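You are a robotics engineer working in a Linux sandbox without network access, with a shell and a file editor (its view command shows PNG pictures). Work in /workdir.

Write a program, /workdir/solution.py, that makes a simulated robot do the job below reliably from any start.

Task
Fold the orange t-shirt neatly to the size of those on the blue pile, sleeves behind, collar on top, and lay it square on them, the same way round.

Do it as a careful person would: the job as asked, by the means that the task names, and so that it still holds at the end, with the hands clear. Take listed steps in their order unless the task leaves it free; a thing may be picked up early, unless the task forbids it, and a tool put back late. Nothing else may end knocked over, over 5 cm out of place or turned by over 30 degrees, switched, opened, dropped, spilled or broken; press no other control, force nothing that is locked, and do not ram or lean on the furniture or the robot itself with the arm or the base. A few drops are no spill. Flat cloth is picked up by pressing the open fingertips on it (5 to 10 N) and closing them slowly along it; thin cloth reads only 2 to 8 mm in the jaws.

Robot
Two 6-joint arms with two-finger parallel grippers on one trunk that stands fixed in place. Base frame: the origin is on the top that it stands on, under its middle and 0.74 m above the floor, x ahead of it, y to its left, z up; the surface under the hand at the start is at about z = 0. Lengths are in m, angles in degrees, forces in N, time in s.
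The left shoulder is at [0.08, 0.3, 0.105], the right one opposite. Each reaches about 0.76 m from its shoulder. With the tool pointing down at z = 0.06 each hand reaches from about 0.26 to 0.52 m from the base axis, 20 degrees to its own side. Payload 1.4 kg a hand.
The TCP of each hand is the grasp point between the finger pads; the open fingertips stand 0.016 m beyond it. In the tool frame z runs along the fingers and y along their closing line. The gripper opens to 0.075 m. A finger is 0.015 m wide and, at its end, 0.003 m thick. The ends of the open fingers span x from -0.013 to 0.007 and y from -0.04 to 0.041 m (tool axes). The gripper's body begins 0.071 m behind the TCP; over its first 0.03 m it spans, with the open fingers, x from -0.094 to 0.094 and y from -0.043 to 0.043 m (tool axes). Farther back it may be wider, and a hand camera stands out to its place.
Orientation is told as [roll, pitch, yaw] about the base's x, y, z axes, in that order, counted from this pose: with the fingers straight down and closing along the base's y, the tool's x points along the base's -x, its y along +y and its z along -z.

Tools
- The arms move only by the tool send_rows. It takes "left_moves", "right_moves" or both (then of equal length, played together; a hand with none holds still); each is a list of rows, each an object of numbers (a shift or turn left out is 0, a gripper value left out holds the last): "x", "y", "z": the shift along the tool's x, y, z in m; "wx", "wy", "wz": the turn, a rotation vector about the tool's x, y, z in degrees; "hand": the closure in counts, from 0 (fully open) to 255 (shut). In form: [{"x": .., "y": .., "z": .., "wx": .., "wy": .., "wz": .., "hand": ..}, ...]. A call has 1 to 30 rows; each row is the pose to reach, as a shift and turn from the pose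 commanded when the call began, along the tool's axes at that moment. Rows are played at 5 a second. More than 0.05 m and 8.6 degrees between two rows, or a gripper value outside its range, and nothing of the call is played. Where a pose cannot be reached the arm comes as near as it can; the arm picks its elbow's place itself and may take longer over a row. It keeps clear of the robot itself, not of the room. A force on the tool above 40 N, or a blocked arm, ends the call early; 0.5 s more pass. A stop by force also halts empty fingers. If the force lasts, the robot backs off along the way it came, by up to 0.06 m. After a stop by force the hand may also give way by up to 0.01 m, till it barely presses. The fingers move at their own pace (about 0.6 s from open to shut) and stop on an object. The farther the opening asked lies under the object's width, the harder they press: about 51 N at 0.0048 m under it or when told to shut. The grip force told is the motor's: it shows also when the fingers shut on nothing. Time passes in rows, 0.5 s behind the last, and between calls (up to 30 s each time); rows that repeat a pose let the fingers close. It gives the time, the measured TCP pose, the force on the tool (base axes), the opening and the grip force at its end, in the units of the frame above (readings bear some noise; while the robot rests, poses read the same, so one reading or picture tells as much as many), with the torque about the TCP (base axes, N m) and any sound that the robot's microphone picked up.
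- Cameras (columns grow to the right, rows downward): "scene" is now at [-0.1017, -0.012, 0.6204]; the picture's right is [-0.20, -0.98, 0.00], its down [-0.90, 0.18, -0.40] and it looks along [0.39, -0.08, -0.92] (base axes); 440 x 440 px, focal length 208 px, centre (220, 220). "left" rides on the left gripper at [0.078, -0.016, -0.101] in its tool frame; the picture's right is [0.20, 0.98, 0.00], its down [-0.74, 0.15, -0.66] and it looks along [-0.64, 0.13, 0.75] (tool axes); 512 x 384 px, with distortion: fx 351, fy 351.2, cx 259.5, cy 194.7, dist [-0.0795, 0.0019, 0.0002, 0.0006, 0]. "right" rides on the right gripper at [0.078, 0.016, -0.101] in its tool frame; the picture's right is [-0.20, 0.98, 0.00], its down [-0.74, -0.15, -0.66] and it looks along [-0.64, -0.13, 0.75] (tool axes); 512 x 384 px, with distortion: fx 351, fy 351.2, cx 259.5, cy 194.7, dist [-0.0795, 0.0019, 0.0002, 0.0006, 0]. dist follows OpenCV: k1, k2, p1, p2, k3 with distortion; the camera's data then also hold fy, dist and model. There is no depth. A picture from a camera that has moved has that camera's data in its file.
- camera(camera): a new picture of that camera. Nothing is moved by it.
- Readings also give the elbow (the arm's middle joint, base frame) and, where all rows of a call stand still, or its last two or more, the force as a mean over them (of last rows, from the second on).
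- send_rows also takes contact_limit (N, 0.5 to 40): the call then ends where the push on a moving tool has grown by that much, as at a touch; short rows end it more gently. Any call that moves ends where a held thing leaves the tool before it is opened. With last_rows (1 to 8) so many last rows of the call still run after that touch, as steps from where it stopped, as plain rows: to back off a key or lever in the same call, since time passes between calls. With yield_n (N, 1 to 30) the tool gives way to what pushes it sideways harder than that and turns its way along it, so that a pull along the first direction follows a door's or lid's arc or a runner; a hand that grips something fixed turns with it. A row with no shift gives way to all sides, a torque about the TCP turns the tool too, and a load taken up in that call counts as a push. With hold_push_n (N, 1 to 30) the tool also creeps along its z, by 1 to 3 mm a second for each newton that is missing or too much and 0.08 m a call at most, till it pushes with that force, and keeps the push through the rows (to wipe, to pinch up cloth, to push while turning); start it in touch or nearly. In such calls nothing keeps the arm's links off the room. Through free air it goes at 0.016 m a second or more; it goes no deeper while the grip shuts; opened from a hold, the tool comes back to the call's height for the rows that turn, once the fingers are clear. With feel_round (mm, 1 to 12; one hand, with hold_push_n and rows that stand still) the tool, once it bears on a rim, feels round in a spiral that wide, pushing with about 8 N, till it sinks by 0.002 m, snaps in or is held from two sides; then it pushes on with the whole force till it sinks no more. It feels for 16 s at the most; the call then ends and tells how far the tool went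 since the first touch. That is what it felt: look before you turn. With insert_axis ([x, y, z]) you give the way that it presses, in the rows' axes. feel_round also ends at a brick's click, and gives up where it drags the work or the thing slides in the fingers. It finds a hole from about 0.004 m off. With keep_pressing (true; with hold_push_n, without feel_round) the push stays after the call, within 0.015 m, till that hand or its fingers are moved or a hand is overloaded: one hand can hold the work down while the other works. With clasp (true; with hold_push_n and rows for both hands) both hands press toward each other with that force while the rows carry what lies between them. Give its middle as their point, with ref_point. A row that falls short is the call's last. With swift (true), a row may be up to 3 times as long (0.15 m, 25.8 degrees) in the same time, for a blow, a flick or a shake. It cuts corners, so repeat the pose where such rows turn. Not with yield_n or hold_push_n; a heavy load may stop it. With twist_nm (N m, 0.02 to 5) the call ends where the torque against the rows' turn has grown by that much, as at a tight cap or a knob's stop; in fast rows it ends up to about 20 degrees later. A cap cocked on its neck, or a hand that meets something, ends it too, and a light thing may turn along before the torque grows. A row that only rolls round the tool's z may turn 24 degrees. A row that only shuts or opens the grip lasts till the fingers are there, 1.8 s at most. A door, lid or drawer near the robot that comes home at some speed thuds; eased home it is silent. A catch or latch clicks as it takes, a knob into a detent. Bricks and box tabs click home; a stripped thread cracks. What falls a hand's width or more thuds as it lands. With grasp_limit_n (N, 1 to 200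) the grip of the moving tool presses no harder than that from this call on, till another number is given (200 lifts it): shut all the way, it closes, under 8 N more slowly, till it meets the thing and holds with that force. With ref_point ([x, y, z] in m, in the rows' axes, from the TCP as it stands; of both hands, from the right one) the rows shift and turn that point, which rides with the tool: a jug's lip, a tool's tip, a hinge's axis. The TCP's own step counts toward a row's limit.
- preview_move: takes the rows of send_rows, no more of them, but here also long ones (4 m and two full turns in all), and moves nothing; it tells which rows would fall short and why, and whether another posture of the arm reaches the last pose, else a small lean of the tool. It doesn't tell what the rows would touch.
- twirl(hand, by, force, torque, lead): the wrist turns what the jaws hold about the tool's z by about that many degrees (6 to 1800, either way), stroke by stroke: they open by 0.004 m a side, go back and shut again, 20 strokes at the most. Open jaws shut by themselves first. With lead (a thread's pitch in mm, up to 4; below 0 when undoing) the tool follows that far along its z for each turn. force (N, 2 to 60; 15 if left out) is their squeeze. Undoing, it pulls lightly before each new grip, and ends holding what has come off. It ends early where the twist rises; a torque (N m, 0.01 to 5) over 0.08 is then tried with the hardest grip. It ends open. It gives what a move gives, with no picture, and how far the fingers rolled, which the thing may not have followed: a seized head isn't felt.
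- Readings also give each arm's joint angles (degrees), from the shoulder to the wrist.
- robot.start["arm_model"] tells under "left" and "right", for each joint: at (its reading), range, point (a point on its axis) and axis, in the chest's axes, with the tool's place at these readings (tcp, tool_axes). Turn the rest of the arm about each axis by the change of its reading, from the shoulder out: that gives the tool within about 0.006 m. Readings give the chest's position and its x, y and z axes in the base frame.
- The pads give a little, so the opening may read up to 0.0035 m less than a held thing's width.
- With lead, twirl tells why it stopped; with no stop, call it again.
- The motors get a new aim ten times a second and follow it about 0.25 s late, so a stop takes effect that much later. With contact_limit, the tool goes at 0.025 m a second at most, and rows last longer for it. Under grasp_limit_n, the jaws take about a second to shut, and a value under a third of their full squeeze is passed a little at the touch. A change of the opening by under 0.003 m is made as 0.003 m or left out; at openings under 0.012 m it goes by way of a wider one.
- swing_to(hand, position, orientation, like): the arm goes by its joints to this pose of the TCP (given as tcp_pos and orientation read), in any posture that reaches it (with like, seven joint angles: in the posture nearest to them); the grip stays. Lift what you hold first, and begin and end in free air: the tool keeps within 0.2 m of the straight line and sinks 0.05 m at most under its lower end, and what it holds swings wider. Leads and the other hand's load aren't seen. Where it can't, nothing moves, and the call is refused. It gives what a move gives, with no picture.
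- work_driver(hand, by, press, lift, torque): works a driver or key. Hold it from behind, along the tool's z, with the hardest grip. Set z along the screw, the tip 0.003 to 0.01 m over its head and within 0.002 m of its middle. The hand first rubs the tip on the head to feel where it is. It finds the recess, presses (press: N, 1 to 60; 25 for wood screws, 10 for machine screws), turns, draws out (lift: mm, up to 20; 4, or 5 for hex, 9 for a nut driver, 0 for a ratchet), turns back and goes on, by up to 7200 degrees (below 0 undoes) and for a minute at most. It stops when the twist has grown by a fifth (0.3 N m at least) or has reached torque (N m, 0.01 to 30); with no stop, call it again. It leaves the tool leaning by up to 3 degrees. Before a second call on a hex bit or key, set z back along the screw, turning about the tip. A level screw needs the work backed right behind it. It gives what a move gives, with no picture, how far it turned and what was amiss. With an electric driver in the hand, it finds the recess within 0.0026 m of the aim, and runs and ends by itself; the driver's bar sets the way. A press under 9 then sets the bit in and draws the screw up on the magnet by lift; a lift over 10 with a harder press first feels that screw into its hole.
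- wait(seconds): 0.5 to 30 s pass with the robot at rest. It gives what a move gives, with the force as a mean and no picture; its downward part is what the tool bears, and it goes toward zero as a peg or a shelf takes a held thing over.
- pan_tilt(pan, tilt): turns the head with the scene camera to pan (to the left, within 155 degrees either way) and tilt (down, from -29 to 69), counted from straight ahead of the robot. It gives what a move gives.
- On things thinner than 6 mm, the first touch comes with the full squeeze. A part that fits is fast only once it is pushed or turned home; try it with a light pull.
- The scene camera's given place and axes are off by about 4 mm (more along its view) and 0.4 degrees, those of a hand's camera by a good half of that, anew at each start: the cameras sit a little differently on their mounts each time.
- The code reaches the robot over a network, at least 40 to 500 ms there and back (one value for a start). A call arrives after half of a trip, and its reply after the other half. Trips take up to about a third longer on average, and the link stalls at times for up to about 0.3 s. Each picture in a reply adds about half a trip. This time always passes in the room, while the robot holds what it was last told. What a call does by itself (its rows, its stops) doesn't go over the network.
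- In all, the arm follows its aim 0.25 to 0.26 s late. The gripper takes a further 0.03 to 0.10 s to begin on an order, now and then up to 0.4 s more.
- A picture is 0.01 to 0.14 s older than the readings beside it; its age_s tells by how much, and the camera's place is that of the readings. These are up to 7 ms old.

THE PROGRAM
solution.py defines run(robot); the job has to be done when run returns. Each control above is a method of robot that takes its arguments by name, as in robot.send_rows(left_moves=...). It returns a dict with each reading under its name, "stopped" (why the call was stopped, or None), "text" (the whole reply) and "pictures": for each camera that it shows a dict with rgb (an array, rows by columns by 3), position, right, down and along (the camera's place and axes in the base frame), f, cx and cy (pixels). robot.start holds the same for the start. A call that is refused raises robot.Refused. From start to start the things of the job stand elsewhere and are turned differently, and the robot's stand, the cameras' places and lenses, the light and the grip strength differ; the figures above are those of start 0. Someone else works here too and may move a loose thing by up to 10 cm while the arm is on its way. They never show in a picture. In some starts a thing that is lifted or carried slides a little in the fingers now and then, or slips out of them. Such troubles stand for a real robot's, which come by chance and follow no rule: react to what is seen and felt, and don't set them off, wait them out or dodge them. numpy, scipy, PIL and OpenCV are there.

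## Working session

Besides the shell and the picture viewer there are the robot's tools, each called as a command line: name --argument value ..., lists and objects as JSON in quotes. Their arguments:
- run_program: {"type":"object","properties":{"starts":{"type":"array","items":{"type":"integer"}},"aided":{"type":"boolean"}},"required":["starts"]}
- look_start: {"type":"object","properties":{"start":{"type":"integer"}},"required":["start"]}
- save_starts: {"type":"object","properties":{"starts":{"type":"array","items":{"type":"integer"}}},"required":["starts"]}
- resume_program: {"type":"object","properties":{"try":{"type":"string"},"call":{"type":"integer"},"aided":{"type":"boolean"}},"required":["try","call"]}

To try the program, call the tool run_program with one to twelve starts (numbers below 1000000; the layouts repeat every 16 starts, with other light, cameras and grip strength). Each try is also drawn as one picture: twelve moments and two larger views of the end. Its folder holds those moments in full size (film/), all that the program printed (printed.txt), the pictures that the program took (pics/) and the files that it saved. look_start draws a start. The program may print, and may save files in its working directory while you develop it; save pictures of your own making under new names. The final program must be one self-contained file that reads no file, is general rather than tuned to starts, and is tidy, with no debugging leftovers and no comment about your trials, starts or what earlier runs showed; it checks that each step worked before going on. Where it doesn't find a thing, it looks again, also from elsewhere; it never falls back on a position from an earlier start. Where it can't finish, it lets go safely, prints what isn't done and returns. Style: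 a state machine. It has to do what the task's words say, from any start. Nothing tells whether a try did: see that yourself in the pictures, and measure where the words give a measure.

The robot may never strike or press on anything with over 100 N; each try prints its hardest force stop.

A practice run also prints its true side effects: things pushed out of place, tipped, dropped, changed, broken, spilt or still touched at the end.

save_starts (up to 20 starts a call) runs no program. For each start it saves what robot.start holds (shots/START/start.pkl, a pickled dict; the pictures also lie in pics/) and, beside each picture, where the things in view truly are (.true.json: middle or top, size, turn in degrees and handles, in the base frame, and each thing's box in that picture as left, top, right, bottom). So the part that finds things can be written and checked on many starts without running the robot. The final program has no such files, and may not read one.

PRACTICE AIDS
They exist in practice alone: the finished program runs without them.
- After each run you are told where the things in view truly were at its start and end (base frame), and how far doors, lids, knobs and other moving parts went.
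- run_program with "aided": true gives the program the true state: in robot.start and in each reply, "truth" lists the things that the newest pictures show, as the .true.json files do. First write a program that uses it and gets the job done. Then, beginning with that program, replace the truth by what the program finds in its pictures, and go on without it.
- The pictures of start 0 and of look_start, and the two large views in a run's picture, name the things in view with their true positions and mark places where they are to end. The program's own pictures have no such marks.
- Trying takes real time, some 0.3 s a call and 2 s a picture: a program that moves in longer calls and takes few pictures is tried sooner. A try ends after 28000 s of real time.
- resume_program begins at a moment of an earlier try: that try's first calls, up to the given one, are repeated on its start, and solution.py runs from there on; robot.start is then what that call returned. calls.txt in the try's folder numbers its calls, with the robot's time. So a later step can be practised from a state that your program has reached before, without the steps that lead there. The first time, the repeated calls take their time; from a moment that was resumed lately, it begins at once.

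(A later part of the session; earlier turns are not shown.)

View /tmp/a.png

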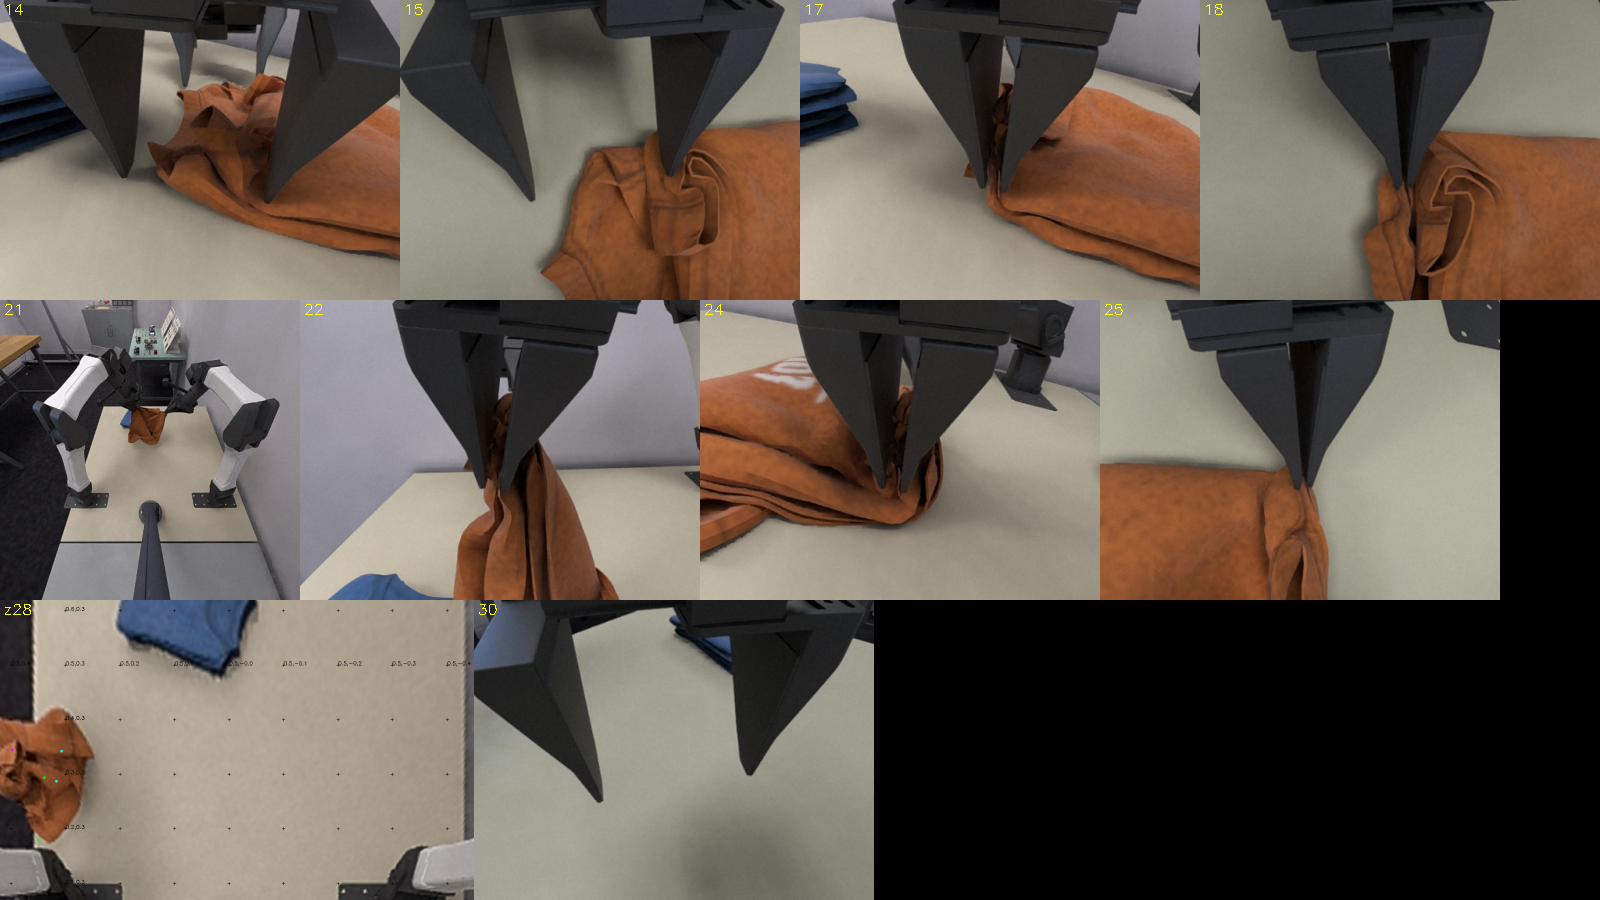

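```bash
cd /workdir; cat src/a_arm.py; ls dev runs | head -120
```

```text
import cv2
import numpy as np
from scipy import ndimage, optimize
from scipy.spatial.transform import Rotation

# ---------------------------------------------------------------- the arms

SIDES = ("left", "right")
ARM_BASE = {"left": np.array([0.06, 0.3]), "right": np.array([0.06, -0.3])}
SHOULDER = np.array([0.02, 0.105])          # out from the first axis, and up
UPPER_ARM, FOREARM, FOREARM_BEND = 0.264, 0.2522, np.radians(13.76)
WRIST_LINK = 0.074
TIP_BEYOND_TCP = 0.016
WRIST_TO_TIP = np.array([0.044, 0.0, 0.166 + TIP_BEYOND_TCP])   # tool axes
JOINT_LOW = np.radians([-140, -60, 20, -85, -80, -114])
JOINT_HIGH = np.radians([140, 115, 168, 85, 80, 114])
TOOL_DOWN = np.diag([-1.0, 1.0, -1.0])
TOOL_AHEAD = np.array([[0.0, 0, 1], [0, 1, 0], [-1, 0, 0]])
FULL_OPENING = 0.075
ELBOW_SIDEWAYS = 0.365                      # the elbows stay over the robot's own top
HAND_BALLS = np.array([[0, 0, -0.03], [-0.045, 0, -0.1], [0.08, 0, -0.124], -WRIST_TO_TIP])
HAND_RADII = np.array([0.025, 0.075, 0.02, 0.055])
ARM_RADII = np.r_[0.035, 0.062, 0.03, 0.062, np.full(4, 0.05), np.full(5, 0.07)]   # hand, forearm, upper arm
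HULL_BALLS = np.array([[0, 0, -0.1], [0.08, 0, -0.124], -WRIST_TO_TIP])     # housing, camera, wrist
HULL_RADII = np.array([0.05, 0.028, 0.048])
ARM_ROOM = 0.018                            # kept free between the arms
FOREARM_SPOTS = np.array([0.2, 0.4, 0.6, 0.8])
UPPER_ARM_SPOTS = np.array([-0.15, 0.1, 0.4, 0.7, 1.0])
HEAD_POST = np.array([[-0.028, 0, 0], [-0.228, 0, 0.5]])
ROW_TURN = np.radians(8.1)
STATION_GAP = 0.05                          # the wrist is checked this often along a path
WRIST_OFFSETS = np.radians(np.stack(np.meshgrid(
    np.arange(-50, 121, 10), np.arange(-45, 46, 15), np.arange(-45, 46, 15)), -1).reshape(-1, 3))


class Trouble(Exception):
    """A step that cannot be carried out as planned."""


def unit(v):
    v = np.asarray(v, float)
    return v / (np.linalg.norm(v, axis=-1, keepdims=True) + 1e-12)


def heading(v):
    return np.arctan2(v[1], v[0])


def direction(angle):
    return np.array([np.cos(angle), np.sin(angle)])


def left_of(v):
    return np.array([-v[1], v[0]])


def at(xy, z):
    return np.array([xy[0], xy[1], z])


def turned(axis, angle):
    return Rotation.from_rotvec(unit(axis) * np.asarray(angle, float)[..., None]).as_matrix()


def resampled(values, given, wanted):
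    return np.stack([np.interp(wanted, given, column) for column in values.T], -1)


def tool_frame(yaw, tilt):
    """Tool axes with the fingers leaning by tilt toward yaw and closing level, across yaw."""
    angles = np.stack(np.broadcast_arrays(-np.asarray(tilt, float), yaw), -1)
    return Rotation.from_euler("yz", angles).as_matrix() @ TOOL_DOWN


def solve_arm(side, tip, frame):
    """Closed-form inverse kinematics for any number of poses: joints, reachable, elbow, wrist."""
    wrist = tip - frame @ WRIST_TO_TIP
    out = wrist[..., :2] - ARM_BASE[side]
    swing = np.arctan2(out[..., 1], out[..., 0])
    ahead = np.stack([np.cos(swing), np.sin(swing), 0 * swing], -1)
    across = np.stack([-np.sin(swing), np.cos(swing), 0 * swing], -1)
    fingers = frame[..., 2]
    splay = np.arcsin(np.clip((fingers * across).sum(-1), -1, 1))
    pitch = np.arctan2(fingers[..., 2], (fingers * ahead).sum(-1))
    r = np.linalg.norm(out, axis=-1) - WRIST_LINK * np.cos(pitch) - SHOULDER[0]
    z = wrist[..., 2] - WRIST_LINK * np.sin(pitch) - SHOULDER[1]
    cos_bend = (r * r + z * z - UPPER_ARM ** 2 - FOREARM ** 2) / (2 * UPPER_ARM * FOREARM)
    bend = np.arccos(np.clip(cos_bend, -1, 1))
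    upper = np.arctan2(z, r) + np.arctan2(FOREARM * np.sin(bend), UPPER_ARM + FOREARM * np.cos(bend))
    fore = upper - bend - FOREARM_BEND
    below = ahead * np.sin(pitch)[..., None] - np.cos(pitch)[..., None] * [0, 0, 1]
    roll = np.arctan2(-(frame[..., 1] * below).sum(-1), (frame[..., 0] * below).sum(-1))
    joints = np.stack([swing, np.pi / 2 - upper, bend + FOREARM_BEND, fore - pitch, splay, roll], -1)
    elbow = at(ARM_BASE[side], SHOULDER[1]) + ahead * (SHOULDER[0] + UPPER_ARM * np.cos(upper))[..., None]
    elbow[..., 2] += UPPER_ARM * np.sin(upper)
    reachable = ((joints > JOINT_LOW) & (joints < JOINT_HIGH)).all(-1) & (np.abs(cos_bend) < 0.96)
    reachable &= np.abs(elbow[..., 1]) < ELBOW_SIDEWAYS
    return joints, reachable, elbow, wrist


def distance_to_segment(points, a, b):
    along, offset = (b - a)[..., None, :], points - a[..., None, :]
    t = np.clip((offset * along).sum(-1) / (along * along).sum(-1), 0, 1)
    return np.linalg.norm(offset - t[..., None] * along, axis=-1)


def balls_on_hand(tip, frame, centres):
    return tip[..., None, :] + np.swapaxes(frame @ centres.T, -1, -2)


def arm_balls(side, tip, frame):
    _, _, elbow, wrist = solve_arm(side, tip, frame)
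    forearm = wrist[..., None, :] + FOREARM_SPOTS[:, None] * (elbow + [0, 0, 0.05] - wrist)[..., None, :]
    shoulder = at(ARM_BASE[side], SHOULDER[1])
    upper_arm = shoulder + UPPER_ARM_SPOTS[:, None] * (elbow - shoulder)[..., None, :]
    return np.concatenate([balls_on_hand(tip, frame, HAND_BALLS), forearm, upper_arm], -2)


def room_between(balls, others):
    """The gap between two arms, each given by its balls."""
    gaps = np.linalg.norm(balls[..., :, None, :] - others[..., None, :, :], axis=-1)
    return (gaps - ARM_RADII[:, None] - ARM_RADII).min((-1, -2))


def room_to_body(side, tip, frame, elbow):
    """How far the hand stays from its own arm and from the head's post."""
    balls, foot = balls_on_hand(tip, frame, HAND_BALLS), at(ARM_BASE[side], 0.0)
    shoulder = at(ARM_BASE[side], SHOULDER[1])
    gaps = np.minimum.reduce([distance_to_segment(balls, foot, shoulder) - 0.058,
                              distance_to_segment(balls, shoulder, elbow) - 0.045,
                              distance_to_segment(balls, *HEAD_POST) - 0.094])
    return (gaps - HAND_RADII).min(-1)


class Oblong:
    """A rectangle on the table; axis points along its length."""

    def __init__(self, centre, axis, length, width):
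        self.centre, self.axis, self.length, self.width = np.asarray(centre, float), unit(axis), length, width

    def point(self, along, across):
        return self.centre + along * self.axis + across * left_of(self.axis)

    def distance(self, xy):
        """Distance from its border, negative inside."""
        beyond = np.abs((xy - self.centre) @ np.c_[self.axis, left_of(self.axis)]) - [self.length / 2, self.width / 2]
        return np.linalg.norm(np.maximum(beyond, 0), axis=-1) + np.minimum(beyond.max(-1), 0)


class Table:
    """What stands round the hands: the top with its far edge, the room at the sides, and the pile."""

    def __init__(self):
        self.far, self.room = 0.5, {side: 0.42 for side in SIDES}
        self.pile, self.pile_top = None, 0.042

    def usable(self, side, tip, frame):
        _, reachable, elbow, _ = solve_arm(side, tip, frame)
        hull = balls_on_hand(tip, frame, HULL_BALLS)
        gaps = [hull[..., 2], self.room["left"] - hull[..., 1], self.room["right"] + hull[..., 1]]
        if self.pile is not None:
            gaps.append(np.hypot(np.maximum(self.pile.distance(hull[..., :2]), 0),
                                 np.maximum(hull[..., 2] - self.pile_top, 0)))
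        clear = (np.min(gaps, 0) - HULL_RADII).min(-1) > 0.006
        return reachable & clear & (room_to_body(side, tip, frame, elbow) > 0.02)


def wrist_angles(side, tip, frame):
    """Pitch in the arm's plane, splay out of it and roll, the last two kept within their ranges."""
    joints = solve_arm(side, tip, frame)[0]
    pitch = np.pi / 2 - joints[1] - joints[2] - joints[3]
    return np.r_[pitch, np.clip(joints[4:], JOINT_LOW[4:] + 1e-3, JOINT_HIGH[4:] - 1e-3)]


def wrist_frame(side, tip, angles):
    local = Rotation.from_euler("YZX", angles.reshape(-1, 3) * [-1, 1, 1]).as_matrix() @ TOOL_AHEAD
    local = local.reshape(*angles.shape, 3)
    out = tip[..., :2] - ARM_BASE[side]
    aside = np.clip((local @ WRIST_TO_TIP)[..., 1] / np.linalg.norm(out, axis=-1), -1, 1)
    swing = np.arctan2(out[..., 1], out[..., 0]) - np.arcsin(aside)
    return Rotation.from_euler("z", swing.reshape(-1, 1)).as_matrix().reshape(local.shape) @ local


def eased_wrist(table, side, tips, wanted, others):
    """Wrist angles along a path that keep it in reach and clear, as near to the wanted ones as may be."""
    angles = wanted[1:, None] + WRIST_OFFSETS
    spots = np.broadcast_to(tips[1:, None], angles.shape)
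    frames = wrist_frame(side, spots, angles)
    usable = table.usable(side, spots, frames)
    offsets, totals, trail = np.zeros((1, 3)), np.zeros(1), []
    for k, good in enumerate(usable):
        if not good.any():
            raise Trouble(f"the {side} hand cannot reach {tips[k + 1].round(3)}")
        options = WRIST_OFFSETS[good]
        cost = (options ** 2).sum(-1) * (10 if tips[k + 1, 2] < 0.03 else 1)
        if others is not None:
            room = room_between(arm_balls(side, spots[k, good], frames[k, good]), others[k + 1])
            cost = cost + 400 * np.maximum(0, ARM_ROOM + 0.012 - room)
        best = cost.argsort()[:150]
        steps = totals[:, None] + 4 * ((offsets[:, None] - options[best]) ** 2).sum(-1)
        offsets, totals = options[best], steps.min(0) + cost[best]
        trail.append((offsets, steps.argmin(0)))
    eased, choice = wanted.copy(), totals.argmin()
    for k in range(len(trail), 0, -1):
        eased[k] += trail[k - 1][0][choice]
        choice = trail[k - 1][1][choice]
    return eased


def other(side):
    return SIDES[1 - SIDES.index(side)]


class Hands:
    """Moves the fingertips along paths in the base frame and keeps track of the commanded poses."""

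    def __init__(self, robot, table):
        self.robot, self.table = robot, table
        self.reading = robot.start
        self.aim = {side: self.measured(side) for side in SIDES}
        self.opening = {side: FULL_OPENING for side in SIDES}

    def measured(self, side):
        frame = Rotation.from_euler("xyz", self.reading[side + "_orientation"], degrees=True).as_matrix() @ TOOL_DOWN
        return np.array(self.reading[side + "_tcp_pos"]) + TIP_BEYOND_TCP * frame[:, 2], frame

    def tip(self, side):
        return self.aim[side][0].copy()

    def width(self, side):
        return self.reading[side + "_gripper_width"]

    def swing(self, side, tip, frame):
        angles = Rotation.from_matrix(frame @ TOOL_DOWN).as_euler("xyz", degrees=True)
        tcp = tip - TIP_BEYOND_TCP * frame[:, 2]
        self.reading = self.robot.swing_to(hand=side, position=tcp.tolist(), orientation=angles.tolist())
        self.aim[side] = (tip, frame)

    def plan(self, paths, step=0.045, swift=False):
        """Rows for paths: per hand, equally many waypoints (tip, frame or None, opening or None)."""
        states = {side: self._states(side, path) for side, path in paths.items()}
        lengths = np.max([np.linalg.norm(np.diff(state[:, :3], axis=0), axis=1) for state in states.values()], 0)
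        corners = np.r_[0, np.cumsum(np.ceil(lengths / STATION_GAP + 1e-6))].astype(int)
        states = {side: resampled(state, corners, np.arange(corners[-1] + 1)) for side, state in states.items()}
        self._ease(states)
        fine = np.linspace(0, corners[-1], 8 * corners[-1] + 1)
        sizes = np.max([self._row_sizes(side, resampled(state, np.arange(len(state)), fine), step, swift)
                        for side, state in states.items()], 0)
        progress = np.r_[0, np.cumsum(sizes + 1e-6)]
        marks = [np.linspace(a, b, int(b - a + 0.999) + 1 + (b - a < 1e-3))[1:]
                 for a, b in zip(progress[8 * corners[:-1]], progress[8 * corners[1:]])]
        times = np.interp(np.concatenate(marks), progress, fine)
        states = {side: resampled(state, np.arange(len(state)), times) for side, state in states.items()}
        if self._room(states).min() < min(ARM_ROOM, self._room({}).min() - 0.002):
            raise Trouble("the arms would come too near each other")
        return {side: list(zip(*self._poses(side, state), state[:, 6])) for side, state in states.items()}

    def _states(self, side, path):
        """Tip, wrist angles and opening: as they are now, then at each waypoint."""
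        (tip, frame), opening = self.aim[side], self.opening[side]
        states = [np.r_[tip, wrist_angles(side, tip, frame), opening]]
        for tip, new_frame, new_opening in path:
            frame = frame if new_frame is None else new_frame
            opening = opening if new_opening is None else new_opening
            states.append(np.r_[tip, wrist_angles(side, np.asarray(tip, float), frame), opening])
        return np.array(states)

    @staticmethod
    def _poses(side, state):
        return state[:, :3], wrist_frame(side, state[:, :3], state[:, 3:6])

    def _balls(self, side, states):
        return arm_balls(side, *(self._poses(side, states[side]) if side in states else self.aim[side]))

    def _room(self, states):
        return room_between(*(self._balls(side, states) for side in SIDES))

    def _ease(self, states):
        """Turns the wrists away from what was asked where the reach or the other arm needs it."""
        wanted = {side: state[:, 3:6].copy() for side, state in states.items()}
        for side, state in states.items():
            if not self.table.usable(side, *self._poses(side, state[1:])).all():
                state[:, 3:6] = eased_wrist(self.table, side, state[:, :3], wanted[side], None)
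        for side in 2 * list(states):
            if self._room(states)[1:].min() > ARM_ROOM + 0.004:
                return
            others = np.broadcast_to(self._balls(other(side), states), (len(states[side]), len(ARM_RADII), 3))
            states[side][:, 3:6] = eased_wrist(self.table, side, states[side][:, :3], wanted[side], others)

    def _row_sizes(self, side, state, step, swift):
        tips, frames = self._poses(side, state)
        shifts = np.linalg.norm(np.diff(tips - TIP_BEYOND_TCP * frames[:, :, 2], axis=0), axis=1)
        turns = Rotation.from_matrix(np.swapaxes(frames[:-1], 1, 2) @ frames[1:]).magnitude()
        return np.maximum(shifts / step, turns / (3 * ROW_TURN if swift else ROW_TURN))

    def follow(self, paths, step=0.045, swift=False):
        self.play(self.plan(paths, step, swift), swift)

    def play(self, rows, swift=False):
        for first in range(0, len(next(iter(rows.values()))), 30):
            call = {"swift": True} if swift else {}
            for side, part in rows.items():
                part = part[first:first + 30]
                call[side + "_moves"] = [self._row(side, *pose) for pose in part]
                self.aim[side], self.opening[side] = part[-1][:2], part[-1][2]
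            self.reading = self.robot.send_rows(**call)
            if self.reading["stopped"] or "out of reach" in self.reading["text"]:
                for side in rows:
                    self.aim[side] = self.measured(side)
                raise Trouble(f"a move ended early: {self.reading['stopped'] or 'out of reach'}")

    def _row(self, side, tip, frame, opening):
        tip0, frame0 = self.aim[side]
        shift = frame0.T @ (tip - tip0 - TIP_BEYOND_TCP * (frame - frame0)[:, 2])
        turn = Rotation.from_matrix(frame0.T @ frame).as_rotvec(degrees=True)
        values = [*shift, *turn, np.clip(255 * (1 - opening / FULL_OPENING), 0, 255)]
        return dict(zip(("x", "y", "z", "wx", "wy", "wz", "hand"), map(float, values)))
dev:
__pycache__
a_arm_old.txt
calib.py
common.py
common_old.txt
crop.py
dbg.py
exp1.py
exp10.py
exp11.py
exp12.py
exp13.py
exp14.py
exp15.py
exp16.py
exp17.py
exp18.py
exp19.py
exp2.py
exp20.py
exp3.py
exp4.py
exp5.py
exp6.py
exp7.py
exp8.py
exp9.py
fake.py
feas.py
feas2.py
fitcol.py
kin.py
last.sh
lib0.py
mk.sh
mont.py
reachmap.py
sheet.py
show.py
t_kin.py
t_ref.py
top.py
tr.py
zoom.py

runs:
002_start1
003_start5
004_start15
004_start5
004_start7
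004_start9
005_start0
005_start1
005_start11
005_start13
005_start14
005_start15
005_start2
005_start4
005_start5
005_start7
005_start8
005_start9
006_start4
007_start11
008_start0
008_start1
008_start2
008_start3
009_start4
010_start4
011_start4
012_start4
013_start4
014_start4
015_start11
016_start4
017_start11
018_start11
019_start11
020_start11
021_start11
022_start11
023_start11
024_start11
025_start11
026_start11
027_start11
028_start11
029_start11
030_start11
031_start11
032_start11
033_start11
034_start11
035_start11
036_start11
037_start11
038_start11
039_start11
040_start11
041_start11
042_start11
043_start11
044_start11
045_start11
046_start11
047_start11
048_start11
049_start11
050_start11
051_start11
052_start11
053_start11
```

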